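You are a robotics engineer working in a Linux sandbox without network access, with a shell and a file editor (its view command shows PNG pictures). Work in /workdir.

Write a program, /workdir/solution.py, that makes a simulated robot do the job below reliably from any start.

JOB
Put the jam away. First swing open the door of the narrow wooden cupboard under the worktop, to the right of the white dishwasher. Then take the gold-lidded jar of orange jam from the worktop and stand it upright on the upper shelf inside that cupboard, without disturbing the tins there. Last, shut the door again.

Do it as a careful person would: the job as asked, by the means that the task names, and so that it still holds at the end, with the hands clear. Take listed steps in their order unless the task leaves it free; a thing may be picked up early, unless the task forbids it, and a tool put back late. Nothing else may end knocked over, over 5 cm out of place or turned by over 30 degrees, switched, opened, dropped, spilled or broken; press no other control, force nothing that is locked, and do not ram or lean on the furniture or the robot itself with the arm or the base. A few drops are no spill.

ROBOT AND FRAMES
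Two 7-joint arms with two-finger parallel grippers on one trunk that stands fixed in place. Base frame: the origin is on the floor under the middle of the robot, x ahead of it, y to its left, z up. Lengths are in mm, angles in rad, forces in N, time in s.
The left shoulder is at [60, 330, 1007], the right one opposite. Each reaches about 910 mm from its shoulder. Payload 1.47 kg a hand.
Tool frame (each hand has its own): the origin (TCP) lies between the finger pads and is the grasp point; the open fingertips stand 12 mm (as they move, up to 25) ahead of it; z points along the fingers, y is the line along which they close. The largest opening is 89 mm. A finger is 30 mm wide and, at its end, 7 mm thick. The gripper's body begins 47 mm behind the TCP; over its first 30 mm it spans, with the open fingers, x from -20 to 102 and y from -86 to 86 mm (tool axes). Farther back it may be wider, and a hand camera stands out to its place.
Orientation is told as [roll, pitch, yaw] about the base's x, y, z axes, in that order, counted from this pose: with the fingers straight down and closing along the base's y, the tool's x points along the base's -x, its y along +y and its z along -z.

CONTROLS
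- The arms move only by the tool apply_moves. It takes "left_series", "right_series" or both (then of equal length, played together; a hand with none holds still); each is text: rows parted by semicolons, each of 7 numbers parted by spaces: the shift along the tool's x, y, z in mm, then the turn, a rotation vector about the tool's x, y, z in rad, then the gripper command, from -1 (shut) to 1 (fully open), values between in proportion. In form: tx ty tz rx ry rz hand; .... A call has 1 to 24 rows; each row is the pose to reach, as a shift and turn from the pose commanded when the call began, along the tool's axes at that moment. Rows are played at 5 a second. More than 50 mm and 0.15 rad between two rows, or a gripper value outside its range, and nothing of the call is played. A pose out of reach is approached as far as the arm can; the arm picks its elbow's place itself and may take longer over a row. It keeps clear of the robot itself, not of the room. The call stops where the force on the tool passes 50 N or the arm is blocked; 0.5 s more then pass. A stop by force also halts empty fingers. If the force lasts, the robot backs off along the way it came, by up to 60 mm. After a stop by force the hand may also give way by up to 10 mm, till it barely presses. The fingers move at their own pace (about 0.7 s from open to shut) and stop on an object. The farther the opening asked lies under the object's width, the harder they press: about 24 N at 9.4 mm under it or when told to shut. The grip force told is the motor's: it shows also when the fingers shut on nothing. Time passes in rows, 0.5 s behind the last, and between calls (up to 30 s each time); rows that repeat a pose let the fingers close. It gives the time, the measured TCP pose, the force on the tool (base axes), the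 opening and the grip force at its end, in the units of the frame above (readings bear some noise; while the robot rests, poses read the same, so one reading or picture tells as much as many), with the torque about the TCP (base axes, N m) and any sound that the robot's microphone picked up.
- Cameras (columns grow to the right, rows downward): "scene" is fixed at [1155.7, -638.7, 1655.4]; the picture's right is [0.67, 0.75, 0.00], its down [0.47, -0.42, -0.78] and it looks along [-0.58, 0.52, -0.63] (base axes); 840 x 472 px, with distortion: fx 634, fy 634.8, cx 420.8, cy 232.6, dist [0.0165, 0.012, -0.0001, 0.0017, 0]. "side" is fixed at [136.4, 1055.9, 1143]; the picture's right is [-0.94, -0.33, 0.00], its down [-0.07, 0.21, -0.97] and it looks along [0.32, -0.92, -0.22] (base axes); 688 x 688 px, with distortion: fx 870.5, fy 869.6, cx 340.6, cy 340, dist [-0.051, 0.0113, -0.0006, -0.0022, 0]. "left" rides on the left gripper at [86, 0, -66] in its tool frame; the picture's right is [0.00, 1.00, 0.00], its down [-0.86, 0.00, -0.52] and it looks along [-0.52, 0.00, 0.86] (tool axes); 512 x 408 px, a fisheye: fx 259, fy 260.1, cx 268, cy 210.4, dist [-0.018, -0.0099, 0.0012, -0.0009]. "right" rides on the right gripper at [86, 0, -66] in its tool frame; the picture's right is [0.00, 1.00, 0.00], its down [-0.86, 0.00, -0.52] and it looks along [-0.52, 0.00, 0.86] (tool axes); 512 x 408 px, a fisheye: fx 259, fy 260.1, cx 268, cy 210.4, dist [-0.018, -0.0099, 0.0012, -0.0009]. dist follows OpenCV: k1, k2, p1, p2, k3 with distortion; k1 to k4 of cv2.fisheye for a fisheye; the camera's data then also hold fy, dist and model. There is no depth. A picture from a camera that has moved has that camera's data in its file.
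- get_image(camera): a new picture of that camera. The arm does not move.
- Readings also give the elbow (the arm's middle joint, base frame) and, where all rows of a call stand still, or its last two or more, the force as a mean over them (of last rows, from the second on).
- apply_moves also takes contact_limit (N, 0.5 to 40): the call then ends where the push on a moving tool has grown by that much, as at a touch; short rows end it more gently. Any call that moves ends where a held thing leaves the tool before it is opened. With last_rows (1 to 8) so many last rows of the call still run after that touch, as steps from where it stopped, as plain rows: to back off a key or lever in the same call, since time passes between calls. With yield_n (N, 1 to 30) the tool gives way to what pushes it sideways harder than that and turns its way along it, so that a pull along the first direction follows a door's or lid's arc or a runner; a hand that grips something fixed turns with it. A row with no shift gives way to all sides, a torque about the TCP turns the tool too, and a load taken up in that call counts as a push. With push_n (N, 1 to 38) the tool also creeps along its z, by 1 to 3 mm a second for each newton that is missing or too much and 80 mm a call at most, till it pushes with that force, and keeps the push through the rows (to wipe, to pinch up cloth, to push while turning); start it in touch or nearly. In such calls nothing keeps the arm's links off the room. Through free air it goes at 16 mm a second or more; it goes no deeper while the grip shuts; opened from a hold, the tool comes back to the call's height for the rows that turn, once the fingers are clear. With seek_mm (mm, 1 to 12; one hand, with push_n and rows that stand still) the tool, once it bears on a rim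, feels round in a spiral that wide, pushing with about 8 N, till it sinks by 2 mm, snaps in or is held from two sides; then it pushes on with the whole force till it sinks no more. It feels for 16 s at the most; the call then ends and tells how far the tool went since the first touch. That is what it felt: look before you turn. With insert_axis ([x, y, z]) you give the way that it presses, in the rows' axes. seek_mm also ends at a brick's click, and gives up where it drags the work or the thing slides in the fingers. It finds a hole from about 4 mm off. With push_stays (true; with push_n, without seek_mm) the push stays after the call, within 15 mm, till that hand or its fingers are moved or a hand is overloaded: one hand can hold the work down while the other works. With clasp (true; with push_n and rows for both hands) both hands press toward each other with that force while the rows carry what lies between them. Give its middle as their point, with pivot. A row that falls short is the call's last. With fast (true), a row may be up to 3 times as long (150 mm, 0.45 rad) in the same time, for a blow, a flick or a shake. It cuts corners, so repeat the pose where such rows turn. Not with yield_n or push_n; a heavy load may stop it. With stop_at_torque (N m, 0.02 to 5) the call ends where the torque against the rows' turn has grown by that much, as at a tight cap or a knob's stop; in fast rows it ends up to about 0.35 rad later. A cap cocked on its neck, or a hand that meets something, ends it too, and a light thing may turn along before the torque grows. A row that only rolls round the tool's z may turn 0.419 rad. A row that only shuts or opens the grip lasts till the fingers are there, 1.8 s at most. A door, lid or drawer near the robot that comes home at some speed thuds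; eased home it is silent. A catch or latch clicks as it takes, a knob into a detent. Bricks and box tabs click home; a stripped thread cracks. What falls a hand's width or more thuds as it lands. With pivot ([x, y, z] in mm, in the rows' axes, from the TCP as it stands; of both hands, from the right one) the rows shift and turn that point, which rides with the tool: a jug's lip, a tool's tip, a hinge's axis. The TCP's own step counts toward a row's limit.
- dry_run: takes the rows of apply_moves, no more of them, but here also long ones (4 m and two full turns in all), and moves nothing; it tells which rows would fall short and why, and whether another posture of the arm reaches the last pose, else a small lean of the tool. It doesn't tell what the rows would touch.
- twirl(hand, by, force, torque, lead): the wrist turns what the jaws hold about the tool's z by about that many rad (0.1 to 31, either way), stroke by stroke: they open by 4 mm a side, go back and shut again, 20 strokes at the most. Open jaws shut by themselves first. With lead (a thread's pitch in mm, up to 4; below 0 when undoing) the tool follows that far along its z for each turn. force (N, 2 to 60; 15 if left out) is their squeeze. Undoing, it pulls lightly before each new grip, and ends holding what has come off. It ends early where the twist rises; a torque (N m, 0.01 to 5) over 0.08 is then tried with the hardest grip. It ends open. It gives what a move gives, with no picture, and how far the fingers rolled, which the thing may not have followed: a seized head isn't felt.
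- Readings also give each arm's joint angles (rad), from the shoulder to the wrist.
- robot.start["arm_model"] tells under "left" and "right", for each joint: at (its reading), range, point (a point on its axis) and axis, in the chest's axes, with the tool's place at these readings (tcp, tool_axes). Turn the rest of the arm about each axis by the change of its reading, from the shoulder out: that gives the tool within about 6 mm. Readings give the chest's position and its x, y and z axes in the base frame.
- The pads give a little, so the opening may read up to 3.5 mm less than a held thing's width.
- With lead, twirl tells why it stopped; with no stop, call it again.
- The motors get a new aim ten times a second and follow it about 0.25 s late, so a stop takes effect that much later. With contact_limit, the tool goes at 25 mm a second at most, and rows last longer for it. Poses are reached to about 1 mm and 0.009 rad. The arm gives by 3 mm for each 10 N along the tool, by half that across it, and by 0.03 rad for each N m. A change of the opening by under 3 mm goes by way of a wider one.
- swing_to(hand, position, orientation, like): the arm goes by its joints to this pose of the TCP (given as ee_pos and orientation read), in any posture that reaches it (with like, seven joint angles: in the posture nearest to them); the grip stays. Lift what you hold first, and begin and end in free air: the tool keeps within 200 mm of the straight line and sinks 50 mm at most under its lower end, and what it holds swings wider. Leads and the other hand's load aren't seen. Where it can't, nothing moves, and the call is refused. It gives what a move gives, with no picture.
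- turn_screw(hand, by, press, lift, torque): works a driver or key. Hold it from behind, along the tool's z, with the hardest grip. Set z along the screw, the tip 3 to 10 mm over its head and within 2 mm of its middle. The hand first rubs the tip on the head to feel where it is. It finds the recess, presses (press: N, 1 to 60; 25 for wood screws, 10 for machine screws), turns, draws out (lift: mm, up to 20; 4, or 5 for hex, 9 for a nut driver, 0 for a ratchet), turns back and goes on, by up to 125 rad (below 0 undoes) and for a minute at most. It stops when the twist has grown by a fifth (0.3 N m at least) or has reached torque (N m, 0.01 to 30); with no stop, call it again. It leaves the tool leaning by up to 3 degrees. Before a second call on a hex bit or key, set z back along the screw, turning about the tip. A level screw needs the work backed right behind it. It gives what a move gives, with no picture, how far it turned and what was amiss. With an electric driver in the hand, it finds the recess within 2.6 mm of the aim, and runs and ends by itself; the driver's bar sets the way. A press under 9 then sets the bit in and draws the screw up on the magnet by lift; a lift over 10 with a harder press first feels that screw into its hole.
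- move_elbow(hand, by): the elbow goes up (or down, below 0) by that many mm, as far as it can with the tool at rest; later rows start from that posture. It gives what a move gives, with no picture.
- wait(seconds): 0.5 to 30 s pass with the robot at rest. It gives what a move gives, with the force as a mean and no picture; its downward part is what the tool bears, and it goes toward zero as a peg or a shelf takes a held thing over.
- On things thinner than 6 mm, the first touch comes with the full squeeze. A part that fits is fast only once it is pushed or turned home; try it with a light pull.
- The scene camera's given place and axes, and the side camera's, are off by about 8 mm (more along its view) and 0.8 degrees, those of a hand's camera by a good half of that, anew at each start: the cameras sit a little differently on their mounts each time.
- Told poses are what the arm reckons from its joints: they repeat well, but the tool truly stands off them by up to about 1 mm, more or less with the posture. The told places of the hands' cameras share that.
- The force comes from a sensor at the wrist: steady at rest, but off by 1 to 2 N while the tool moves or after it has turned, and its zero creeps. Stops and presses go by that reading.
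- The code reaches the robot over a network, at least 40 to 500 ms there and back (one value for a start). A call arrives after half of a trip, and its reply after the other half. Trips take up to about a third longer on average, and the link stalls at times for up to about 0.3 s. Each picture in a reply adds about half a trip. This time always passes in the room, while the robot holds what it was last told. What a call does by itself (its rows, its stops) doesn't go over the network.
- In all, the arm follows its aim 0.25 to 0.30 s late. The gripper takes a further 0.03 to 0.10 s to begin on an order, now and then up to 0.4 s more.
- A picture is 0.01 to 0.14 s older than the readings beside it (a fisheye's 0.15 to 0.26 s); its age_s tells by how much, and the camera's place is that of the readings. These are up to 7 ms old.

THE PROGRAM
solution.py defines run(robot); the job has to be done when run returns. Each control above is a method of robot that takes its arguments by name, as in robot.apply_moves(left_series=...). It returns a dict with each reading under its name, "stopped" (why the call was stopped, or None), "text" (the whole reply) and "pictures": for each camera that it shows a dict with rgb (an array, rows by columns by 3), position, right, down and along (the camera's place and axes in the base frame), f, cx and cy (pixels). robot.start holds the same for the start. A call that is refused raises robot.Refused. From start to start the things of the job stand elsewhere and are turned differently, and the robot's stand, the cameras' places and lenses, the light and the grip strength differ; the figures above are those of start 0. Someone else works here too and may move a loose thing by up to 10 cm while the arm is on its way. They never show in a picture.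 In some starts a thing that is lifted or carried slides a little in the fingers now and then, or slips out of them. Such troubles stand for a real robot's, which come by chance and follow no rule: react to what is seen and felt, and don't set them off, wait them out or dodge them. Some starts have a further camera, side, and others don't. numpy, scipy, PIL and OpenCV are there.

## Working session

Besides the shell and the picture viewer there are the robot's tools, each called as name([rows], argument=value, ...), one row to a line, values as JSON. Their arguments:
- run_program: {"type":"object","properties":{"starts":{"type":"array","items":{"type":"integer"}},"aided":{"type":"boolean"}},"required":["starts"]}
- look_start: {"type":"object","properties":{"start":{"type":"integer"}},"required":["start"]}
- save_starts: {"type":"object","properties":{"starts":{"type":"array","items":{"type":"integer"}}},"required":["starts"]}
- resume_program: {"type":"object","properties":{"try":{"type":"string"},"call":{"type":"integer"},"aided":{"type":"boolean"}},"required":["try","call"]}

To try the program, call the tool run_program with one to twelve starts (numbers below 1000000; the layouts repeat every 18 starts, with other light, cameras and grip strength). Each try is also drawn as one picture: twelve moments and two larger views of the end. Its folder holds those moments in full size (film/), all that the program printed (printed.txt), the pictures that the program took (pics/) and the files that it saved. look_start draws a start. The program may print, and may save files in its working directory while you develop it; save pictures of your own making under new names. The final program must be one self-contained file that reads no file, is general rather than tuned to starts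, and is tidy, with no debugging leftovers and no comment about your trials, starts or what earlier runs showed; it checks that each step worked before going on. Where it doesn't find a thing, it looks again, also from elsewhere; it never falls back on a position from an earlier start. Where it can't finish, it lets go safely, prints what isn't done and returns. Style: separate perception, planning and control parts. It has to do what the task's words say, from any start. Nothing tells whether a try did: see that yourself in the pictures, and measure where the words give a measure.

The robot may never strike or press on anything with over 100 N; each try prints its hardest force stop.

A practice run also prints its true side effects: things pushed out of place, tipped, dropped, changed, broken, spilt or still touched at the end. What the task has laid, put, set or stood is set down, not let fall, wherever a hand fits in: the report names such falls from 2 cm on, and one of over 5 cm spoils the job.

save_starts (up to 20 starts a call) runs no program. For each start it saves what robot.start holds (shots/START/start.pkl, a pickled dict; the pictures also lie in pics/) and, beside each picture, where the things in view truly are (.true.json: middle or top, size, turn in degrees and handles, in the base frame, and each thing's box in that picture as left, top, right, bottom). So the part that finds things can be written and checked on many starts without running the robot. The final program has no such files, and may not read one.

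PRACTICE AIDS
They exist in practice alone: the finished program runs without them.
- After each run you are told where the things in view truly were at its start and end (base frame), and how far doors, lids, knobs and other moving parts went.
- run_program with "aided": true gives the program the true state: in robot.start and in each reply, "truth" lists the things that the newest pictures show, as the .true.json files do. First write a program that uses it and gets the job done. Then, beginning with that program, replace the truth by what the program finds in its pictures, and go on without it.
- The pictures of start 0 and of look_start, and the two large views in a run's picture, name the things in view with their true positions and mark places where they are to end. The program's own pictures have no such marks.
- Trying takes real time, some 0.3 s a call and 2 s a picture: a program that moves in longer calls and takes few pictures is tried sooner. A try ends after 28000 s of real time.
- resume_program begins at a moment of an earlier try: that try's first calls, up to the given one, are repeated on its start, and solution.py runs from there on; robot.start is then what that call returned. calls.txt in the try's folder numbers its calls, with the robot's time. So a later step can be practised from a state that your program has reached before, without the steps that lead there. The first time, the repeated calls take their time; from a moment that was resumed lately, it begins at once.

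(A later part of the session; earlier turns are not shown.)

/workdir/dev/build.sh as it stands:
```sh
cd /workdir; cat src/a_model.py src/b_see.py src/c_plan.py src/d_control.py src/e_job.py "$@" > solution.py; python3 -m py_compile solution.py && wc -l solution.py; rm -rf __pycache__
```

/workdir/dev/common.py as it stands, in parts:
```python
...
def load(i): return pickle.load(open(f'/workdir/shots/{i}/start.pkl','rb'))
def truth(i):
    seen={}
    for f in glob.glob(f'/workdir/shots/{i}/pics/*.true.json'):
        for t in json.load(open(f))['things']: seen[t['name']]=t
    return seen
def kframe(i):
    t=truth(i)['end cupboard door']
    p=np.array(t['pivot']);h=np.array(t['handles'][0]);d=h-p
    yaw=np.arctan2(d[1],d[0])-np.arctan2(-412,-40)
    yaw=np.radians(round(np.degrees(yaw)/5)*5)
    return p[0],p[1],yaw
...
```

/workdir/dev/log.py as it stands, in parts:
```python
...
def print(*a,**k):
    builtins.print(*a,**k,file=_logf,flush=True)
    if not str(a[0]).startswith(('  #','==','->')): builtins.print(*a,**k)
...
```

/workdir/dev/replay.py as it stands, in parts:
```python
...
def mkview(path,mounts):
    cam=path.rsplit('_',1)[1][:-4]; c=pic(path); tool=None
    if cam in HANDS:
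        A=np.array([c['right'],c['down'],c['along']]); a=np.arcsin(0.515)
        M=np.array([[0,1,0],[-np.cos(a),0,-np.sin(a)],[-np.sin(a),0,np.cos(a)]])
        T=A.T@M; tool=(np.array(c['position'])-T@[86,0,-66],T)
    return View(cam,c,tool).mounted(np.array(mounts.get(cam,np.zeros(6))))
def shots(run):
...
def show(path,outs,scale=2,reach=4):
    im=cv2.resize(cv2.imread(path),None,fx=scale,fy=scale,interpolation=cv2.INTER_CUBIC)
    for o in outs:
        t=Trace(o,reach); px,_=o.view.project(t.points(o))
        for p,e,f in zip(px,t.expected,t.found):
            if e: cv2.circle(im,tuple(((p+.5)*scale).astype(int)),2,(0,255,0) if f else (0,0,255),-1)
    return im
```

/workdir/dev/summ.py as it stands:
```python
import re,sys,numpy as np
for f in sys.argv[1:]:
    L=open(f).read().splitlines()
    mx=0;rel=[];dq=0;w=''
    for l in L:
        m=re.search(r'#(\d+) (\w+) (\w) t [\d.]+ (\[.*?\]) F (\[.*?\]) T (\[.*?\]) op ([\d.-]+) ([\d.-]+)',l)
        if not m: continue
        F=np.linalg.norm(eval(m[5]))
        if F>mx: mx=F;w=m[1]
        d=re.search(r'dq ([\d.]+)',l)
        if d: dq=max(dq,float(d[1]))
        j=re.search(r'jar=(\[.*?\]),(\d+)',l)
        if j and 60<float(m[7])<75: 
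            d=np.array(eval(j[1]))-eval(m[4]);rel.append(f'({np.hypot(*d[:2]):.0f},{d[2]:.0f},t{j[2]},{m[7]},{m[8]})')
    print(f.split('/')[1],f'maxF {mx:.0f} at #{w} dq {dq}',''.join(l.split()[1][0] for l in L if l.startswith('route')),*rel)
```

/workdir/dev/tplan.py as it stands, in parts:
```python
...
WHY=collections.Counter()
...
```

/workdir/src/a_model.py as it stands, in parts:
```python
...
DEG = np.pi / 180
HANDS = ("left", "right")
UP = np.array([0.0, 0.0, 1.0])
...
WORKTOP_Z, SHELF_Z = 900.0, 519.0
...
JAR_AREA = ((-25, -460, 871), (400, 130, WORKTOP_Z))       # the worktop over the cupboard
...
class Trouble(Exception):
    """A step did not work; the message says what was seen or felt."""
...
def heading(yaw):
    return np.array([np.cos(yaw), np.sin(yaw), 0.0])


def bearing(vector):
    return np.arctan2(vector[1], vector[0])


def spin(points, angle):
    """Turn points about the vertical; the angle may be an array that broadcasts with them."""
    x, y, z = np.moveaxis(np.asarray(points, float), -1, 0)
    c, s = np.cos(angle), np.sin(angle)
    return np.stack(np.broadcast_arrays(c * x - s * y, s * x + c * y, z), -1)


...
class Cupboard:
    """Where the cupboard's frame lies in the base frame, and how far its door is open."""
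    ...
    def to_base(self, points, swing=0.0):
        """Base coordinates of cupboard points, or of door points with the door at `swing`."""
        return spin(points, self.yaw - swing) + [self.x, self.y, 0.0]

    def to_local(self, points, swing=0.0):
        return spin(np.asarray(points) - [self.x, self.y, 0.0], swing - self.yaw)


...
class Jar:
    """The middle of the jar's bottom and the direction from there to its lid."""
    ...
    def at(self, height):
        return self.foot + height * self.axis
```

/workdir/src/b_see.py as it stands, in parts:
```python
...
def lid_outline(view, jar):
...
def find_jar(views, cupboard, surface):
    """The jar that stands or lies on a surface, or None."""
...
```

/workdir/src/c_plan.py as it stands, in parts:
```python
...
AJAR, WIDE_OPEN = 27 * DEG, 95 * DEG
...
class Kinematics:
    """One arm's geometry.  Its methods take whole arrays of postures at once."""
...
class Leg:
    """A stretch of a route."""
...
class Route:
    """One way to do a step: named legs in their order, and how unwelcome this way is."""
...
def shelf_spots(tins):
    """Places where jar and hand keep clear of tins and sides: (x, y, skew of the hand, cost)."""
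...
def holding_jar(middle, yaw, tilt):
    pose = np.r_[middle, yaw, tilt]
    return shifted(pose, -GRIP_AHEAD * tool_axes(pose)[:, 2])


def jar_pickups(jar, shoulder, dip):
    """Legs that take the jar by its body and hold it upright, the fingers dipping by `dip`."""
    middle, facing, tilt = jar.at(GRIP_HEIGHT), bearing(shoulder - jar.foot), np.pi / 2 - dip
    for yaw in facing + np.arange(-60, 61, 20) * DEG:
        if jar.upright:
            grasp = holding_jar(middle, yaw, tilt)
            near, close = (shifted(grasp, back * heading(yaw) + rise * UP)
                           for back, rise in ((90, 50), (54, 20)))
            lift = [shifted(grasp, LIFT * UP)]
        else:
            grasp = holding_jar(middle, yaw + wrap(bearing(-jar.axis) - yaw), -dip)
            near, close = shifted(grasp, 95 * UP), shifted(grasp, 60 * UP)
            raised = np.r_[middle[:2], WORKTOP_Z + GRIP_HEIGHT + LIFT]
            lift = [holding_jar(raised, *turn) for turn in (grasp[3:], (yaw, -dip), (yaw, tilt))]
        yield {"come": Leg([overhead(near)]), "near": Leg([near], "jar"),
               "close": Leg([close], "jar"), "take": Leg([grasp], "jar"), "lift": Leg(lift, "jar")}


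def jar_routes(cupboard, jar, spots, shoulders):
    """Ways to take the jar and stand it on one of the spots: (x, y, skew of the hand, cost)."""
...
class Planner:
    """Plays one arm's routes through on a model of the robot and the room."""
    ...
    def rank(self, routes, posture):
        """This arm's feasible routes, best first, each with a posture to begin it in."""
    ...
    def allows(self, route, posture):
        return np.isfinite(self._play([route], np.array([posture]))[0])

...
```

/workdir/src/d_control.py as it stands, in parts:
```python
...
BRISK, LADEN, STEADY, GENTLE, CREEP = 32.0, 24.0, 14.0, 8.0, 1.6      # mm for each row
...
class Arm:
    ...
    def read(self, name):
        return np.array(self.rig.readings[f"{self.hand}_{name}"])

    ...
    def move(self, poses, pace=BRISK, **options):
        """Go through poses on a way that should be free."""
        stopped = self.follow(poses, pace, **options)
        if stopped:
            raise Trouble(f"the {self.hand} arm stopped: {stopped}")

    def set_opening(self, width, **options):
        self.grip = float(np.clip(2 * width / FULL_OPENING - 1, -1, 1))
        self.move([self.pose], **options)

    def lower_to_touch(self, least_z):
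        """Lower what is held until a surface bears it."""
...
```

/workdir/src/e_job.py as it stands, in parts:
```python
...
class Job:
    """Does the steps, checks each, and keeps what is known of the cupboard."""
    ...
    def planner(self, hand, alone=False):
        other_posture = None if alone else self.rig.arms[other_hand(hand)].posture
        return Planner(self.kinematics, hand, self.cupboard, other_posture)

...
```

run_program(starts=[32,30,20,1001,20002,300003,4567,77777,987654,123456], aided=true)

```text
start 32: the program ran to its end; ended at 283 s after 127 calls; force stops 0; side effects: none; picture: runs/013_start32/film.png
truly, at the start (base frame, mm): end cupboard door middle [477.0, -122.0, 509.0], turned to 0.0 degrees (shut 0.0, open 108.0); apricot jam jar middle [457.0, -322.0, 951.0], turned -137.0 degrees; lid middle [457.0, -322.0, 999.0], turned -137.0 degrees; kettle switch middle [669.0, -439.0, 938.0], turned to 0.0 degrees (shut 0.0, open 14.0); kettle lid middle [774.0, -471.0, 1115.0], turned to -0.0 degrees (shut 0.0, open 82.0); kettle middle [754.0, -490.0, 1014.0], turned -135.0 degrees
truly, at the end (base frame, mm): end cupboard door middle [477.0, -122.0, 509.0], turned to 0.0 degrees (shut 0.0, open 108.0); apricot jam jar middle [466.0, -236.0, 570.0], turned -133.0 degrees
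truly, parts that move: end cupboard door turns from 0 (shut) to 108 (open) degrees: 0 at the start, 0 to 95.7 on the way, 0 at the end; kettle switch turns from 0 (shut) to 14 (open) degrees: 0 at the start, 0 to 0 on the way, 0 at the end; kettle lid turns from 0 (shut) to 82 (open) degrees: -0 at the start, -0 to -0 on the way, -0 at the end; dishwasher start button slides from 0 (shut) to 2 (open) mm: -0 at the start, -0 to -0 on the way, -0 at the end
Done: the jar stands on the upper shelf and the door is shut.

start 30: the program ran to its end; ended at 392 s after 167 calls; force stops 0; side effects: none; picture: runs/013_start30/film.png
truly, at the start (base frame, mm): end cupboard door middle [654.0, -299.0, 509.0], turned to 0.0 degrees (shut 0.0, open 108.0); apricot jam jar middle [553.0, -416.0, 951.0], turned -13.0 degrees; lid middle [553.0, -416.0, 999.0], turned -13.0 degrees
truly, at the end (base frame, mm): end cupboard door middle [654.0, -299.0, 509.0], turned to -0.0 degrees (shut 0.0, open 108.0); apricot jam jar middle [718.0, -357.0, 570.0], turned -9.0 degrees
truly, parts that move: end cupboard door turns from 0 (shut) to 108 (open) degrees: 0 at the start, 0 to 95.5 on the way, -0 at the end; dishwasher start button slides from 0 (shut) to 2 (open) mm: -0 at the start, -0 to -0 on the way, -0 at the end; kettle switch turns from 0 (shut) to 14 (open) degrees: 0 at the start, 0 to 0 on the way, 0 at the end
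Backing off: the jar is 31 mm from its place between the fingers.
Done: the jar stands on the upper shelf and the door is shut.

start 20: the program ran to its end; ended at 281 s after 123 calls; force stops 0; side effects: none; picture: runs/013_start20/film.png
truly, at the start (base frame, mm): end cupboard door middle [624.0, 1.0, 509.0], turned to 0.0 degrees (shut 0.0, open 108.0); apricot jam jar middle [775.0, 30.0, 951.0], turned -119.0 degrees; dishwasher start button middle [607.0, 290.0, 771.0], slid to -0.0 (shut 0.0, open 2.0); lid middle [775.0, 30.0, 999.0], turned -119.0 degrees
truly, at the end (base frame, mm): end cupboard door middle [624.0, 1.0, 509.0], turned to 0.0 degrees (shut 0.0, open 108.0); apricot jam jar middle [714.0, -116.0, 570.0], turned -135.0 degrees
truly, parts that move: end cupboard door turns from 0 (shut) to 108 (open) degrees: 0 at the start, 0 to 95.3 on the way, 0 at the end; dishwasher start button slides from 0 (shut) to 2 (open) mm: -0 at the start, -0 to -0 on the way, -0 at the end; kettle switch turns from 0 (shut) to 14 (open) degrees: 0 at the start, 0 to 0 on the way, 0 at the end; kettle lid turns from 0 (shut) to 82 (open) degrees: -0 at the start, -0 to -0 on the way, -0 at the end
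Backing off: the jar is 31 mm from its place between the fingers.
Done: the jar stands on the upper shelf and the door is shut.

start 1001: the program ran to its end; ended at 275 s after 107 calls; force stops 0; side effects: none; picture: runs/013_start1001/film.png
truly, at the start (base frame, mm): end cupboard door middle [624.0, 1.0, 509.0], turned to 0.0 degrees (shut 0.0, open 108.0); apricot jam jar middle [633.0, 6.0, 951.0], turned -75.0 degrees; lid middle [633.0, 6.0, 999.0], turned -75.0 degrees
truly, at the end (base frame, mm): end cupboard door middle [624.0, 1.0, 509.0], turned to 0.0 degrees (shut 0.0, open 108.0); apricot jam jar middle [708.0, -101.0, 570.0], turned -81.0 degrees
truly, parts that move: end cupboard door turns from 0 (shut) to 108 (open) degrees: 0 at the start, 0 to 94.9 on the way, 0 at the end; dishwasher start button slides from 0 (shut) to 2 (open) mm: -0 at the start, -0 to -0 on the way, -0 at the end; kettle switch turns from 0 (shut) to 14 (open) degrees: 0 at the start, 0 to 0 on the way, 0 at the end
Done: the jar stands on the upper shelf and the door is shut.

start 20002: the program ran to its end; ended at 278 s after 116 calls; force stops 0; side effects: none; picture: runs/013_start20002/film.png
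truly, at the start (base frame, mm): end cupboard door middle [513.0, -87.0, 509.0], turned to 0.0 degrees (shut 0.0, open 108.0); apricot jam jar middle [632.0, -199.0, 951.0], turned -107.0 degrees; lid middle [632.0, -199.0, 999.0], turned -107.0 degrees
truly, at the end (base frame, mm): end cupboard door middle [513.0, -87.0, 509.0], turned to 0.0 degrees (shut 0.0, open 108.0); apricot jam jar middle [494.0, -210.0, 570.0], turned -165.0 degrees
truly, parts that move: end cupboard door turns from 0 (shut) to 108 (open) degrees: 0 at the start, 0 to 95.1 on the way, 0 at the end; kettle switch turns from 0 (shut) to 14 (open) degrees: 0 at the start, 0 to 0 on the way, 0 at the end; dishwasher start button slides from 0 (shut) to 2 (open) mm: -0 at the start, -0 to -0 on the way, -0 at the end; kettle lid turns from 0 (shut) to 82 (open) degrees: -0 at the start, -0 to -0 on the way, -0 at the end
Done: the jar stands on the upper shelf and the door is shut.

start 300003: the program ran to its end; ended at 252 s after 115 calls; force stops 0; side effects: none; picture: runs/013_start300003/film.png
truly, at the start (base frame, mm): end cupboard door middle [513.0, -157.0, 509.0], turned to 0.0 degrees (shut 0.0, open 108.0); apricot jam jar middle [455.0, -378.0, 951.0], turned 140.0 degrees; lid middle [455.0, -378.0, 999.0], turned 140.0 degrees; dishwasher start button middle [705.0, 59.0, 771.0], slid to -0.0 (shut 0.0, open 2.0)
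truly, at the end (base frame, mm): end cupboard door middle [513.0, -157.0, 509.0], turned to 0.0 degrees (shut 0.0, open 108.0); apricot jam jar middle [487.0, -289.0, 570.0], turned 150.0 degrees
truly, parts that move: end cupboard door turns from 0 (shut) to 108 (open) degrees: 0 at the start, 0 to 95.4 on the way, 0 at the end; dishwasher start button slides from 0 (shut) to 2 (open) mm: -0 at the start, -0 to -0 on the way, -0 at the end; kettle switch turns from 0 (shut) to 14 (open) degrees: 0 at the start, 0 to 0 on the way, 0 at the end; kettle lid turns from 0 (shut) to 82 (open) degrees: -0 at the start, -0 to -0 on the way, -0 at the end
Done: the jar stands on the upper shelf and the door is shut.

start 4567: the program ran to its end; ended at 247 s after 115 calls; force stops 0; side effects: none; picture: runs/013_start4567/film.png
truly, at the start (base frame, mm): end cupboard door middle [724.0, 1.0, 509.0], turned to 0.0 degrees (shut 0.0, open 108.0); apricot jam jar middle [783.0, -115.0, 951.0], turned 106.0 degrees
truly, at the end (base frame, mm): end cupboard door middle [724.0, 1.0, 509.0], turned to 0.0 degrees (shut 0.0, open 108.0); apricot jam jar middle [803.0, -90.0, 570.0], turned 90.0 degrees
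truly, parts that move: end cupboard door turns from 0 (shut) to 108 (open) degrees: 0 at the start, 0 to 95 on the way, 0 at the end; dishwasher start button slides from 0 (shut) to 2 (open) mm: -0 at the start, -0 to -0 on the way, -0 at the end; kettle switch turns from 0 (shut) to 14 (open) degrees: 0 at the start, 0 to 0 on the way, 0 at the end; kettle lid turns from 0 (shut) to 82 (open) degrees: -0 at the start, -0 to -0 on the way, -0 at the end
Done: the jar stands on the upper shelf and the door is shut.

start 77777: the program ran to its end; ended at 247 s after 118 calls; force stops 0; side effects: none; picture: runs/013_start77777/film.png
truly, at the start (base frame, mm): end cupboard door middle [513.0, -87.0, 509.0], turned to 0.0 degrees (shut 0.0, open 108.0); apricot jam jar middle [627.0, -233.0, 951.0], turned 156.0 degrees; lid middle [627.0, -233.0, 999.0], turned 156.0 degrees
truly, at the end (base frame, mm): end cupboard door middle [513.0, -87.0, 509.0], turned to 0.0 degrees (shut 0.0, open 108.0); apricot jam jar middle [489.0, -233.0, 570.0], turned 120.0 degrees
truly, parts that move: end cupboard door turns from 0 (shut) to 108 (open) degrees: 0 at the start, 0 to 95.7 on the way, 0 at the end; kettle switch turns from 0 (shut) to 14 (open) degrees: 0 at the start, 0 to 0 on the way, 0 at the end; dishwasher start button slides from 0 (shut) to 2 (open) mm: -0 at the start, -0 to -0 on the way, -0 at the end; kettle lid turns from 0 (shut) to 82 (open) degrees: -0 at the start, -0 to -0 on the way, -0 at the end
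Done: the jar stands on the upper shelf and the door is shut.

start 987654: the program ran to its end; ended at 312 s after 148 calls; force stops 0; side effects: none; picture: runs/013_start987654/film.png
truly, at the start (base frame, mm): end cupboard door middle [654.0, -299.0, 509.0], turned to 0.0 degrees (shut 0.0, open 108.0); apricot jam jar middle [553.0, -416.0, 951.0], turned -13.0 degrees; lid middle [553.0, -416.0, 999.0], turned -13.0 degrees
truly, at the end (base frame, mm): end cupboard door middle [654.0, -299.0, 509.0], turned to -0.0 degrees (shut 0.0, open 108.0); apricot jam jar middle [718.0, -358.0, 570.0], turned -4.0 degrees
truly, parts that move: end cupboard door turns from 0 (shut) to 108 (open) degrees: 0 at the start, 0 to 95.5 on the way, -0 at the end; dishwasher start button slides from 0 (shut) to 2 (open) mm: -0 at the start, -0 to -0 on the way, -0 at the end; kettle switch turns from 0 (shut) to 14 (open) degrees: 0 at the start, 0 to 0 on the way, 0 at the end
Done: the jar stands on the upper shelf and the door is shut.

start 123456: the program ran to its end; ended at 321 s after 149 calls; force stops 0; side effects: none; picture: runs/013_start123456/film.png
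truly, at the start (base frame, mm): end cupboard door middle [654.0, -299.0, 509.0], turned to 0.0 degrees (shut 0.0, open 108.0); apricot jam jar middle [553.0, -416.0, 951.0], turned -13.0 degrees; lid middle [553.0, -416.0, 999.0], turned -13.0 degrees
truly, at the end (base frame, mm): end cupboard door middle [654.0, -299.0, 509.0], turned to 0.0 degrees (shut 0.0, open 108.0); apricot jam jar middle [711.0, -364.0, 570.0], turned -6.0 degrees
truly, parts that move: end cupboard door turns from 0 (shut) to 108 (open) degrees: 0 at the start, 0 to 95.4 on the way, 0 at the end; dishwasher start button slides from 0 (shut) to 2 (open) mm: -0 at the start, -0 to -0 on the way, -0 at the end; kettle switch turns from 0 (shut) to 14 (open) degrees: 0 at the start, 0 to 0 on the way, 0 at the end
Done: the jar stands on the upper shelf and the door is shut.
```

```bash
cd /workdir; python3 dev/summ.py runs/013*/log.txt | sed -E 's/,[0-9.]+\)/)/g' | awk '{o=$1" "$3; p="";for(i=8;i<=NF;i++){split($i,a,",");k=a[3] a[4]; if(k!=p)o=o" "$i;p=k};print o}'; for s in 20 30; do f=runs/013_start$s/log.txt; n=$(grep -n "Backing" $f | head -1 | cut -d: -f1); sed -n "$((n-4)),$((n+7))p" $f | sed -e 's/ q \[[^]]*\]//' -e 's/ T \[[^]]*\]//' -e 's/the force on the tool changed.*tool got/CONTACT/' | cut -c1-200; done; grep -c search_jar runs/013*/log.txt | tr '\n' ' '
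```

```text
013_start1001 9 (5,-2,t0,70.8) (5,-4,t1,70.4)
013_start123456 10 (6,-4,t0,71.2) (6,-5,t0,70.8)
013_start20 9 (6,-3,t0,69.2) (9,-36,t1,69.6) (7,-3,t0,69.2) (6,-4,t3,69.2)
013_start20002 7 (6,-4,t0,70.6) (6,-5,t0,69.0) (6,-7,t1,69.0)
013_start30 7 (7,-3,t0,71.1) (7,-35,t0,71.4) (7,-2,t0,71.1) (7,-4,t0,70.7) (7,-5,t2,70.3) (7,-5,t1,70.3)
013_start300003 10 (7,-4,t0,70.3) (7,-4,t0,69.3) (6,-7,t2,69.3)
013_start32 9 (6,-3,t0,71.5) (6,-3,t1,71.5) (6,-3,t0,71.5)
013_start4567 8 (7,-3,t0,69.9) (6,-9,t6,69.3) (6,-9,t5,69.3)
013_start77777 7 (6,-4,t0,71.6) (7,-3,t1,71.6) (6,-3,t0,71.6)
013_start987654 7 (7,-2,t0,71.2)
  #50 apply r t 124.0 [768.7, 31.0, 954.3] F [-0.1, 0.1, 0.5] op 69.2 23.1    door=94.8 jar=[775.0, 30.0, 951.0],0
  #51 apply r t 126.5 [768.8, 31.0, 1002.0] F [-0.4, 0.4, -4.7] op 69.6 22.8    door=94.8 jar=[778.0, 30.0, 966.0],1
  #52 get_image right  door=94.8 jar=[778.0, 30.0, 966.0],1
-> jar_offset [  1.2   -0.72 -31.27]
Backing off: the jar is 31 mm from its place between the fingers.
== back_off
  #53 apply r t 130.1 [768.8, 30.8, 987.5] F [0.3, 0.0, -3.1] op 69.6 22.6  stopped in row 12 (right hand): CONTACT  door=94.8 jar=[778.0, 29.0, 952.0],1
  #54 apply r t 131.0 [769.0, 30.5, 987.6] F [-0.4, -0.3, -2.1] op 69.6 22.7    door=94.8 jar=[778.0, 29.0, 952.0],1
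  #55 apply r t 132.3 [768.9, 31.0, 987.5] F [0.7, -0.1, -1.4] op 69.6 23.2  stopped in row 3 (right hand): CONTACT  door=94.8 jar=[778.0, 29.0, 952.0],1
  #56 apply r t 133.3 [768.8, 30.7, 987.6] F [0.4, -0.6, 0.2] op 69.6 23.4    door=94.8 jar=[778.0, 29.0, 952.0],1
  #57 apply r t 135.4 [768.8, 31.0, 987.5] F [0.6, -0.1, 0.1] op 88.8 0.0    door=94.8 jar=[778.0, 30.0, 951.0],0
  #58 apply r t 136.4 [768.8, 31.1, 987.4] F [0.5, 0.0, 0.2] op 88.8 0.0    door=94.8 jar=[778.0, 30.0, 951.0],0
  #76 apply r t 183.2 [550.6, -409.0, 954.0] F [0.7, -0.2, 0.0] op 71.1 27.9    door=94.9 jar=[553.0, -416.0, 951.0],0
  #77 apply r t 185.2 [550.4, -409.0, 1001.4] F [0.4, -0.3, -5.2] op 71.4 28.0    door=94.9 jar=[553.0, -415.0, 966.0],0
  #78 get_image right  door=94.9 jar=[553.0, -416.0, 966.0],0
-> jar_offset [  0.09   0.88 -31.07]
Backing off: the jar is 31 mm from its place between the fingers.
== back_off
  #79 apply r t 189.2 [550.2, -409.6, 986.7] F [-0.2, -0.1, -3.1] op 71.4 27.3  stopped in row 12 (right hand): CONTACT  door=94.9 jar=[553.0, -416.0, 952.0],0
  #80 apply r t 190.3 [550.2, -409.6, 986.7] F [-1.1, 0.3, 0.4] op 71.4 27.8    door=94.9 jar=[553.0, -416.0, 951.0],0
  #81 apply r t 192.8 [550.3, -409.7, 986.9] F [-0.1, 0.1, 0.0] op 88.9 0.1    door=94.9 jar=[553.0, -416.0, 951.0],0
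  #82 apply r t 193.8 [550.2, -409.7, 986.7] F [0.0, 0.1, -0.1] op 88.9 0.1    door=94.9 jar=[553.0, -416.0, 951.0],0
  #83 apply r t 197.5 [528.4, -347.8, 1069.7] F [0.2, 0.2, 0.0] op 88.9 0.0    door=94.9 jar=[553.0, -416.0, 951.0],0
  #84 apply r t 198.5 [528.3, -347.8, 1069.7] F [0.1, 0.3, 0.0] op 88.9 0.2    door=94.9 jar=[553.0, -416.0, 951.0],0
runs/013_start1001/log.txt:0 runs/013_start123456/log.txt:0 runs/013_start20/log.txt:0 runs/013_start20002/log.txt:0 runs/013_start30/log.txt:0 runs/013_start300003/log.txt:1 runs/013_start32/log.txt:1 runs/013_start4567/log.txt:1 runs/013_start77777/log.txt:0 runs/013_start987654/log.txt:0 
```

```bash
cd /workdir/dev && cat > tmoved.py <<'E'
import sys,time,os
from common import load,truth,kframe
exec(open('../src/a_model.py').read()+open('../src/c_plan.py').read())
mode=sys.argv[1]
for i in map(int,sys.argv[2:]):
    s=load(i);j=truth(i)['apricot jam jar']['centre'];cup=Cupboard(*kframe(i),WIDE_OPEN)
    arms={h:Kinematics(s['arm_model'][h],np.array(s['chest position'])) for h in HANDS}
    tin=np.array(list(product(range(-40,41,5),range(-40,41,5),[0])))
    spots=shelf_spots(spin(tin,13*DEG)+[*((94,-202) if i in(7,9,11,17) else (180,-202)),SHELF_Z])
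    p0=cup.to_local([j[0],j[1],900.]);out=[]
    for a in np.arange(0,360,60)*DEG:
        if mode=='m': jar=Jar(cup.to_base((p0+100*heading(a)).clip([5,-425,0],None)),UP)
        else:
            ax=heading(a+cup.yaw); jar=Jar(cup.to_base(p0)+36*UP-45*ax,ax)
        R=list(jar_routes(cup,jar,spots,{h:k.shoulder for h,k in arms.items()}));o=''
        for h in HANDS[::-1]:
            r=Planner(arms,h,cup).rank(R,np.array(s[h+'_joint angles']))
            if r: o+=f'{h[0]}{len(r)}/{r[0].cost:.0f}'
            if len(r)>10: break
        out.append(o or '--NONE--')
    print(i,p0[:2].round(),*out,flush=True)
E
export OMP_NUM_THREADS=1; L="0 10 2 3 11 4 17 7 12 8 13 16 14 15"; (python3 tmoved.py m $L > /tmp/p1.txt 2>&1 & python3 tmoved.py l $L > /tmp/p2.txt 2>&1; wait); cat /tmp/p1.txt; echo; cat /tmp/p2.txt
```

```text
0 [ 156. -419.] r45/6 r71/6 r130/6 r154/5 r159/5 r93/6
10 [ 112. -344.] r65/6 r91/6 r156/6 r143/5 r114/5 r114/6
2 [ 160. -195.] r49/7 r57/7 r237/6 r327/5 r345/6 r181/6
3 [  41. -413.] r259/5 r283/6 r266/5 r223/5 r251/5 r231/5
11 [  18. -219.] r61/11 r52/11 r59/10 r51/11 r50/10 r70/10
4 [ 173. -219.] r215/5 r263/5 r287/5 r302/5 r283/5 r252/6
17 [ 193. -247.] r66/12 r62/11 r57/12 r68/12 r54/11 r53/13
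7 [  64. -423.] r102/10 r102/11 r97/10 r85/10 r82/11 r83/11
12 [  21. -378.] r277/5 r312/5 r306/5 r265/5 r253/5 r285/5
8 [ 165. -383.] r180/5 r223/5 r193/5 r160/5 r173/5 r167/5
13 [  68. -340.] r19/6 r24/6 r45/6 r33/5 r44/5 r50/6
16 [  70. -359.] r16/6 r12/6 r44/5 r54/5 r49/5 r47/6
14 [ 136. -380.] r142/6 r151/6 r190/6 r134/5 r90/6 r52/6
15 [ 124. -421.] r203/5 r197/5 r183/5 r67/4 r167/6 r204/5

0 [ 156. -419.] --NONE-- --NONE-- --NONE-- --NONE-- --NONE-- --NONE--
10 [ 112. -344.] --NONE-- --NONE-- --NONE-- --NONE-- --NONE-- --NONE--
2 [ 160. -195.] --NONE-- --NONE-- --NONE-- --NONE-- --NONE-- --NONE--
3 [  41. -413.] --NONE-- --NONE-- --NONE-- r1/11 r17/7 --NONE--
11 [  18. -219.] --NONE-- --NONE-- --NONE-- --NONE-- --NONE-- --NONE--
4 [ 173. -219.] --NONE-- --NONE-- --NONE-- r1/13 r10/9 r13/8
17 [ 193. -247.] --NONE-- --NONE-- r2/19 r2/19 r12/20 r4/21
7 [  64. -423.] r28/14 r22/13 r34/13 r8/11 r44/14 r59/13
12 [  21. -378.] r214/6 r251/6 r212/6 r93/6 r159/7 r179/6
8 [ 165. -383.] r24/9 r88/6 r92/7 r56/9 r9/9 r15/9
13 [  68. -340.] --NONE-- --NONE-- --NONE-- --NONE-- --NONE-- --NONE--
16 [  70. -359.] --NONE-- --NONE-- --NONE-- --NONE-- --NONE-- --NONE--
14 [ 136. -380.] r43/7 r73/7 r90/7 r37/7 r15/9 r42/8
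15 [ 124. -421.] r149/7 r61/7 r53/7 r18/9 r80/6 r146/6
```

```bash
cd /workdir/dev && cat > tly.py <<'E'
from tplan import *
os.environ['V']='1'
for i in map(int,sys.argv[1:]):
    s=load(i);j=truth(i)['apricot jam jar']['centre'];cup=Cupboard(*kframe(i),WIDE_OPEN)
    arms={h:Kinematics(s['arm_model'][h],np.array(s['chest position'])) for h in HANDS}
    tin=np.array(list(product(range(-40,41,5),range(-40,41,5),[0])))
    spots=shelf_spots(spin(tin,13*DEG)+[180,-202,SHELF_Z])
    for a in np.arange(0,360,90)*DEG:
        ax=heading(a+cup.yaw); jar=Jar(np.array([j[0],j[1],936])-45*ax,ax)
        R=list(jar_routes(cup,jar,spots,{h:k.shoulder for h,k in arms.items()}));WHY.clear()
        n=[len(Planner(arms,h,cup).rank(R,np.array(s[h+'_joint angles']))) for h in HANDS]
        print(i,round(a/DEG),n,WHY.most_common(6),flush=True)
E
OMP_NUM_THREADS=1 python3 tly.py 3 4 11 13
```

```text
3 0 [0, 0] []
3 90 [0, 0] [('r:lift1:miss', 989), ('r:near0:q4', 279), ('r:carry0:q7', 50), ('r:lift2:miss', 46), ('r:carry0:q5', 28), ('r:near0:q1', 9)]
3 180 [0, 1] [('r:lift1:q7', 821), ('r:lift1:q1', 613), ('r:lift1:miss', 573), ('r:take0:q2', 142), ('r:close0:q2', 107), ('r:near0:q2', 45)]
3 270 [0, 12] [('r:lift1:miss', 1935), ('r:lift1:q1', 268), ('r:take0:q2', 146), ('r:lift2:q2', 34), ('r:carry1:q1', 26), ('r:carry0:q1', 23)]
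4 0 [0, 1] [('r:near0:miss', 1368), ('r:lift1:miss', 14), ('r:lift2:miss', 5), ('r:carry2:q7', 2), ('r:enter0:kn1', 1), ('r:stand0:kn1', 1)]
4 90 [0, 0] []
4 180 [0, 0] [('r:lift1:miss', 1044), ('l:lift1:miss', 317), ('r:lift1:q7', 314), ('l:lift1:q7', 270), ('r:lift1:q1', 178), ('r:come0:kn2', 163)]
4 270 [0, 22] [('r:lift1:q7', 518), ('r:lift1:w2', 384), ('r:lift1:j7b', 241), ('r:lift1:q1', 220), ('r:lift1:miss', 166), ('r:lift2:miss', 142)]
11 0 [0, 0] []
11 90 [0, 0] [('l:lift1:miss', 1684), ('l:lift1:q7', 313), ('l:lift1:q1', 200), ('l:take0:q2', 69), ('l:take0:el1', 40), ('l:close0:q2', 30)]
11 180 [0, 0] [('r:lift1:miss', 1121), ('l:lift1:miss', 1118), ('r:lift1:q7', 466), ('l:lift1:q7', 453), ('l:lift1:q1', 109), ('r:lift1:q1', 74)]
11 270 [0, 0] [('r:lift1:miss', 1763), ('r:lift1:q7', 298), ('r:lift1:q1', 141), ('r:take0:q2', 93), ('r:close0:q2', 28), ('r:lift1:q5', 19)]
13 0 [0, 0] []
13 90 [0, 0] []
13 180 [0, 0] [('r:lift1:miss', 177), ('r:lift1:q7', 175), ('r:lift1:q1', 55), ('r:take0:q2', 11), ('r:take0:q7', 1), ('r:take0:q3', 1)]
13 270 [0, 0] []
```

```bash
cd /workdir && sed -i 's/(grasp\[3:\], (yaw, -dip), (yaw, tilt))/(grasp[3:], (yaw, 0), (yaw, tilt))/' src/c_plan.py && cd dev && export OMP_NUM_THREADS=1; (python3 tmoved.py l 0 1 2 3 11 4 > /tmp/p1.txt 2>&1 & python3 tmoved.py l 6 9 17 7 13 14 > /tmp/p2.txt 2>&1; wait); cat /tmp/p1.txt /tmp/p2.txt; cd ..; cat > dev/x3.py <<'E'

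_stand=Job.stand_jar
def _lay(self,route):
    """Dev only: lay the jar on its side on the worktop, to exercise the recovery."""
    if getattr(self,'laid',False): return _stand(self,route)
    self.laid=True; arm=self.arm; p=arm.pose; dip=np.pi/2-p[4]; P=self.planner(arm.hand)
    rng=np.random.default_rng(int(abs(p[0])*10))
    for _ in range(200):
        mid=self.cupboard.to_base([rng.uniform(60,150),rng.uniform(-370,-260),1010]); yaw=p[3]+rng.uniform(-2.6,2.6)
        poses=[holding_jar(mid,p[3],p[4]),holding_jar(mid,p[3],0),holding_jar(mid,yaw,-dip),holding_jar(mid-55*UP,yaw,-dip)]
        if P.allows(Route(arm.hand,{'come':Leg([p,*poses,holding_jar(mid-74*UP,yaw,-dip)],'jar')}),arm.posture): break
    else:
        print('cannot lay'); return _stand(self,route)
    arm.move(poses,LADEN); arm.lower_to_touch(925); arm.set_opening(89); self.grasp=None
    raise Trouble('laid down')
Job.stand_jar=_lay
Job.shut_door=lambda self:None
E
sh dev/build.sh dev/log.py dev/x3.py
```

```text
0 [ 156. -419.] --NONE-- --NONE-- --NONE-- --NONE-- --NONE-- --NONE--
1 [  67. -276.] --NONE-- --NONE-- --NONE-- --NONE-- --NONE-- --NONE--
2 [ 160. -195.] --NONE-- --NONE-- --NONE-- --NONE-- --NONE-- --NONE--
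3 [  41. -413.] --NONE-- --NONE-- r94/6 r33/7 r150/7 --NONE--
11 [  18. -219.] --NONE-- --NONE-- l16/12 r8/12 r22/12 --NONE--
4 [ 173. -219.] --NONE-- --NONE-- r114/6 r43/6 r24/8 r67/7
6 [ 104. -328.] --NONE-- --NONE-- --NONE-- --NONE-- --NONE-- --NONE--
9 [  15. -362.] --NONE-- --NONE-- r30/12 r7/13 r24/12 r27/11
17 [ 193. -247.] r1/26 --NONE-- r18/13 r5/12 r19/16 r10/17
7 [  64. -423.] r28/10 r18/13 r35/12 r19/13 r31/12 r58/12
13 [  68. -340.] --NONE-- --NONE-- --NONE-- --NONE-- --NONE-- --NONE--
14 [ 136. -380.] r60/7 r74/8 r85/6 r47/6 r12/6 r57/6
1376 solution.py
```

run_program(starts=[12,8,3,15], aided=true)

```text
start 12: the program ran to its end; ended at 358 s after 167 calls; force stops 0; side effects: jam jar tipped; picture: runs/014_start12/film.png
truly, at the start (base frame, mm): end cupboard door middle [654.0, -299.0, 509.0], turned to 0.0 degrees (shut 0.0, open 108.0); apricot jam jar middle [553.0, -416.0, 951.0], turned -13.0 degrees; lid middle [553.0, -416.0, 999.0], turned -13.0 degrees
truly, at the end (base frame, mm): end cupboard door middle [656.0, 33.0, 509.0], turned to 95.1 degrees (shut 0.0, open 108.0); apricot jam jar middle [641.0, -401.0, 936.0], turned -68.0 degrees; lid middle [596.0, -419.0, 936.0], turned -68.0 degrees; kettle switch middle [846.0, -616.0, 938.0], turned to 0.0 degrees (shut 0.0, open 14.0); tea towel middle [963.0, -281.0, 903.0], its own corners [[912.0, -86.0, 901.0], [910.0, -91.0, 903.0], [916.0, -94.0, 904.0], [919.0, -97.0, 906.0]], 26% lying open; kettle lid middle [951.0, -648.0, 1115.0], turned to -0.0 degrees (shut 0.0, open 82.0); kettle middle [931.0, -667.0, 1014.0], turned -135.0 degrees
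truly, parts that move: end cupboard door turns from 0 (shut) to 108 (open) degrees: 0 at the start, 0 to 95.7 on the way, 95.1 at the end; dishwasher start button slides from 0 (shut) to 2 (open) mm: -0 at the start, -0 to -0 on the way, -0 at the end; kettle switch turns from 0 (shut) to 14 (open) degrees: 0 at the start, 0 to 0 on the way, 0 at the end; kettle lid turns from 0 (shut) to 82 (open) degrees: -0 at the start, -0 to -0 on the way, -0 at the end
Backing off: laid down.
Backing off: the hand's camera doesn't show the jar where it was.
Backing off: the jar is 86 mm from where it was last seen.
Backing off: the jar is 77 mm from where it was last seen.
Backing off: the jar is 87 mm from where it was last seen.
Backing off: the jar is 70 mm from where it was last seen.
Stopped: the jar is 70 mm from where it was last seen.  Not done: standing the jar there, shutting the door.

start 8: the program ran to its end; ended at 366 s after 169 calls; force stops 0; side effects: jam jar tipped; picture: runs/014_start8/film.png
truly, at the start (base frame, mm): end cupboard door middle [513.0, -16.0, 509.0], turned to 0.0 degrees (shut 0.0, open 108.0); apricot jam jar middle [511.0, -239.0, 951.0], turned 2.0 degrees; lid middle [511.0, -239.0, 999.0], turned 2.0 degrees; kettle switch middle [704.0, -333.0, 938.0], turned to 0.0 degrees (shut 0.0, open 14.0)
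truly, at the end (base frame, mm): end cupboard door middle [515.0, 316.0, 509.0], turned to 95.3 degrees (shut 0.0, open 108.0); apricot jam jar middle [490.0, -167.0, 936.0], turned -128.0 degrees; lid middle [453.0, -138.0, 936.0], turned -128.0 degrees; kettle switch middle [704.0, -333.0, 938.0], turned to 0.0 degrees (shut 0.0, open 14.0)
truly, parts that move: end cupboard door turns from 0 (shut) to 108 (open) degrees: 0 at the start, 0 to 95.8 on the way, 95.3 at the end; kettle switch turns from 0 (shut) to 14 (open) degrees: 0 at the start, 0 to 0 on the way, 0 at the end; kettle lid turns from 0 (shut) to 82 (open) degrees: -0 at the start, -0 to -0 on the way, -0 at the end; dishwasher start button slides from 0 (shut) to 2 (open) mm: -0 at the start, -0 to -0 on the way, -0 at the end
Backing off: laid down.
Backing off: the jar is 98 mm from where it was last seen.
Backing off: the jar is 88 mm from where it was last seen.
Backing off: the jar is 87 mm from where it was last seen.
Backing off: the hand's camera doesn't show the jar where it was.
Backing off: the jar is 64 mm from where it was last seen.
Stopped: the jar is 64 mm from where it was last seen.  Not done: standing the jar there, shutting the door.

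start 3: the program ran to its end; ended at 196 s after 85 calls; force stops 0; side effects: none; picture: runs/014_start3/film.png
truly, at the start (base frame, mm): end cupboard door middle [624.0, 1.0, 509.0], turned to 0.0 degrees (shut 0.0, open 108.0); apricot jam jar middle [656.0, -187.0, 951.0], turned 93.0 degrees; lid middle [656.0, -187.0, 999.0], turned 93.0 degrees
truly, at the end (base frame, mm): end cupboard door middle [391.0, 236.0, 509.0], turned to 94.9 degrees (shut 0.0, open 108.0); apricot jam jar middle [709.0, -34.0, 570.0], turned 35.0 degrees; top end cupboard shelf top [912.0, 2.0, 519.0], turned -90.0 degrees
truly, parts that move: end cupboard door turns from 0 (shut) to 108 (open) degrees: 0 at the start, 0 to 95.4 on the way, 94.9 at the end; dishwasher start button slides from 0 (shut) to 2 (open) mm: -0 at the start, -0 to -0 on the way, -0 at the end; kettle switch turns from 0 (shut) to 14 (open) degrees: 0 at the start, 0 to 0 on the way, 0 at the end
cannot lay
Done: the jar stands on the upper shelf and the door is shut.

start 15: the program ran to its end; ended at 191 s after 79 calls; force stops 0; side effects: none; picture: runs/014_start15/film.png
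truly, at the start (base frame, mm): end cupboard door middle [513.0, -157.0, 509.0], turned to 0.0 degrees (shut 0.0, open 108.0); apricot jam jar middle [455.0, -378.0, 951.0], turned 140.0 degrees; lid middle [455.0, -378.0, 999.0], turned 140.0 degrees; kettle switch middle [704.0, -474.0, 938.0], turned to 0.0 degrees (shut 0.0, open 14.0); kettle lid middle [810.0, -506.0, 1115.0], turned to -0.0 degrees (shut 0.0, open 82.0); kettle middle [790.0, -526.0, 1014.0], turned -135.0 degrees
truly, at the end (base frame, mm): end cupboard door middle [515.0, 174.0, 509.0], turned to 95.2 degrees (shut 0.0, open 108.0); apricot jam jar middle [495.0, -296.0, 570.0], turned 165.0 degrees; tea towel middle [821.0, -140.0, 903.0], its own corners [[770.0, 56.0, 901.0], [768.0, 51.0, 903.0], [774.0, 47.0, 904.0], [778.0, 44.0, 906.0]], 26% lying open
truly, parts that move: end cupboard door turns from 0 (shut) to 108 (open) degrees: 0 at the start, 0 to 95.7 on the way, 95.2 at the end; kettle switch turns from 0 (shut) to 14 (open) degrees: 0 at the start, 0 to 0 on the way, 0 at the end; kettle lid turns from 0 (shut) to 82 (open) degrees: -0 at the start, -0 to -0 on the way, -0 at the end; dishwasher start button slides from 0 (shut) to 2 (open) mm: -0 at the start, -0 to -0 on the way, -0 at the end
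cannot lay
Done: the jar stands on the upper shelf and the door is shut.
```

```bash
cd /workdir && cat > dev/t14.py <<'E'
exec(open('dev/replay.py').read())
ims=[]
for run in sys.argv[1:]:
    for s in shots(run):
        if s['tilt'] and s['tilt']>60 and s['use']=='find_jar':
            v=mkview(s['path'],s['mounts']); j=find_jar([v],s['cup'],JAR_AREA)
            print(s['path'][5:],s['phase'],j and (j.at(51)-s['jar'],round(bearing(j.axis)/DEG),j.upright))
            im=show(s['path'],[lid_outline(v,j)] if j else [],1); 
            ims.append(im)
sel=[ims[i] for i in eval(__import__('os').environ.get('I','range(6)'))]
cv2.imwrite('/tmp/m.png',np.vstack([np.hstack(sel[i:i+3]) for i in range(0,len(sel),3)]))
E
I="[0,1,2,15,16,17]" OMP_NUM_THREADS=1 python3 dev/t14.py runs/014_start12 runs/014_start8 | awk 'NR<=6 || (NR>15&&NR<=21)'
```

```text
014_start12/pics/106_right.png back_off (array([-87.9, -32.8,  -0.9]), 19, np.False_)
014_start12/pics/114_right.png search_jar (array([-4.8, 35.4, -0. ]), -59, np.False_)
014_start12/pics/122_right.png take_jar None
014_start12/pics/125_right.png back_off (array([ 29.5, -28.2,   0.1]), 101, np.False_)
014_start12/pics/133_right.png search_jar (array([ 1.7,  8.1, -0.1]), -150, np.False_)
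014_start12/pics/141_right.png take_jar (array([-4.6, 21. , -0.1]), -13, np.False_)
014_start8/pics/125_left.png back_off (array([ -6.5, -30.8,   0.1]), 13, np.False_)
014_start8/pics/131_left.png search_jar (array([-50.8,  71.8,  -0.2]), -73, np.False_)
014_start8/pics/141_right.png take_jar (array([-17.8, -22.5,   0.2]), 55, np.False_)
014_start8/pics/144_right.png back_off (array([-17.8, -22.5,   0.2]), 55, np.False_)
014_start8/pics/150_right.png search_jar (array([-14.7,  19.6,  15. ]), 0, np.True_)
014_start8/pics/156_right.png take_jar (array([45. , 26.5,  0. ]), -106, np.False_)
```

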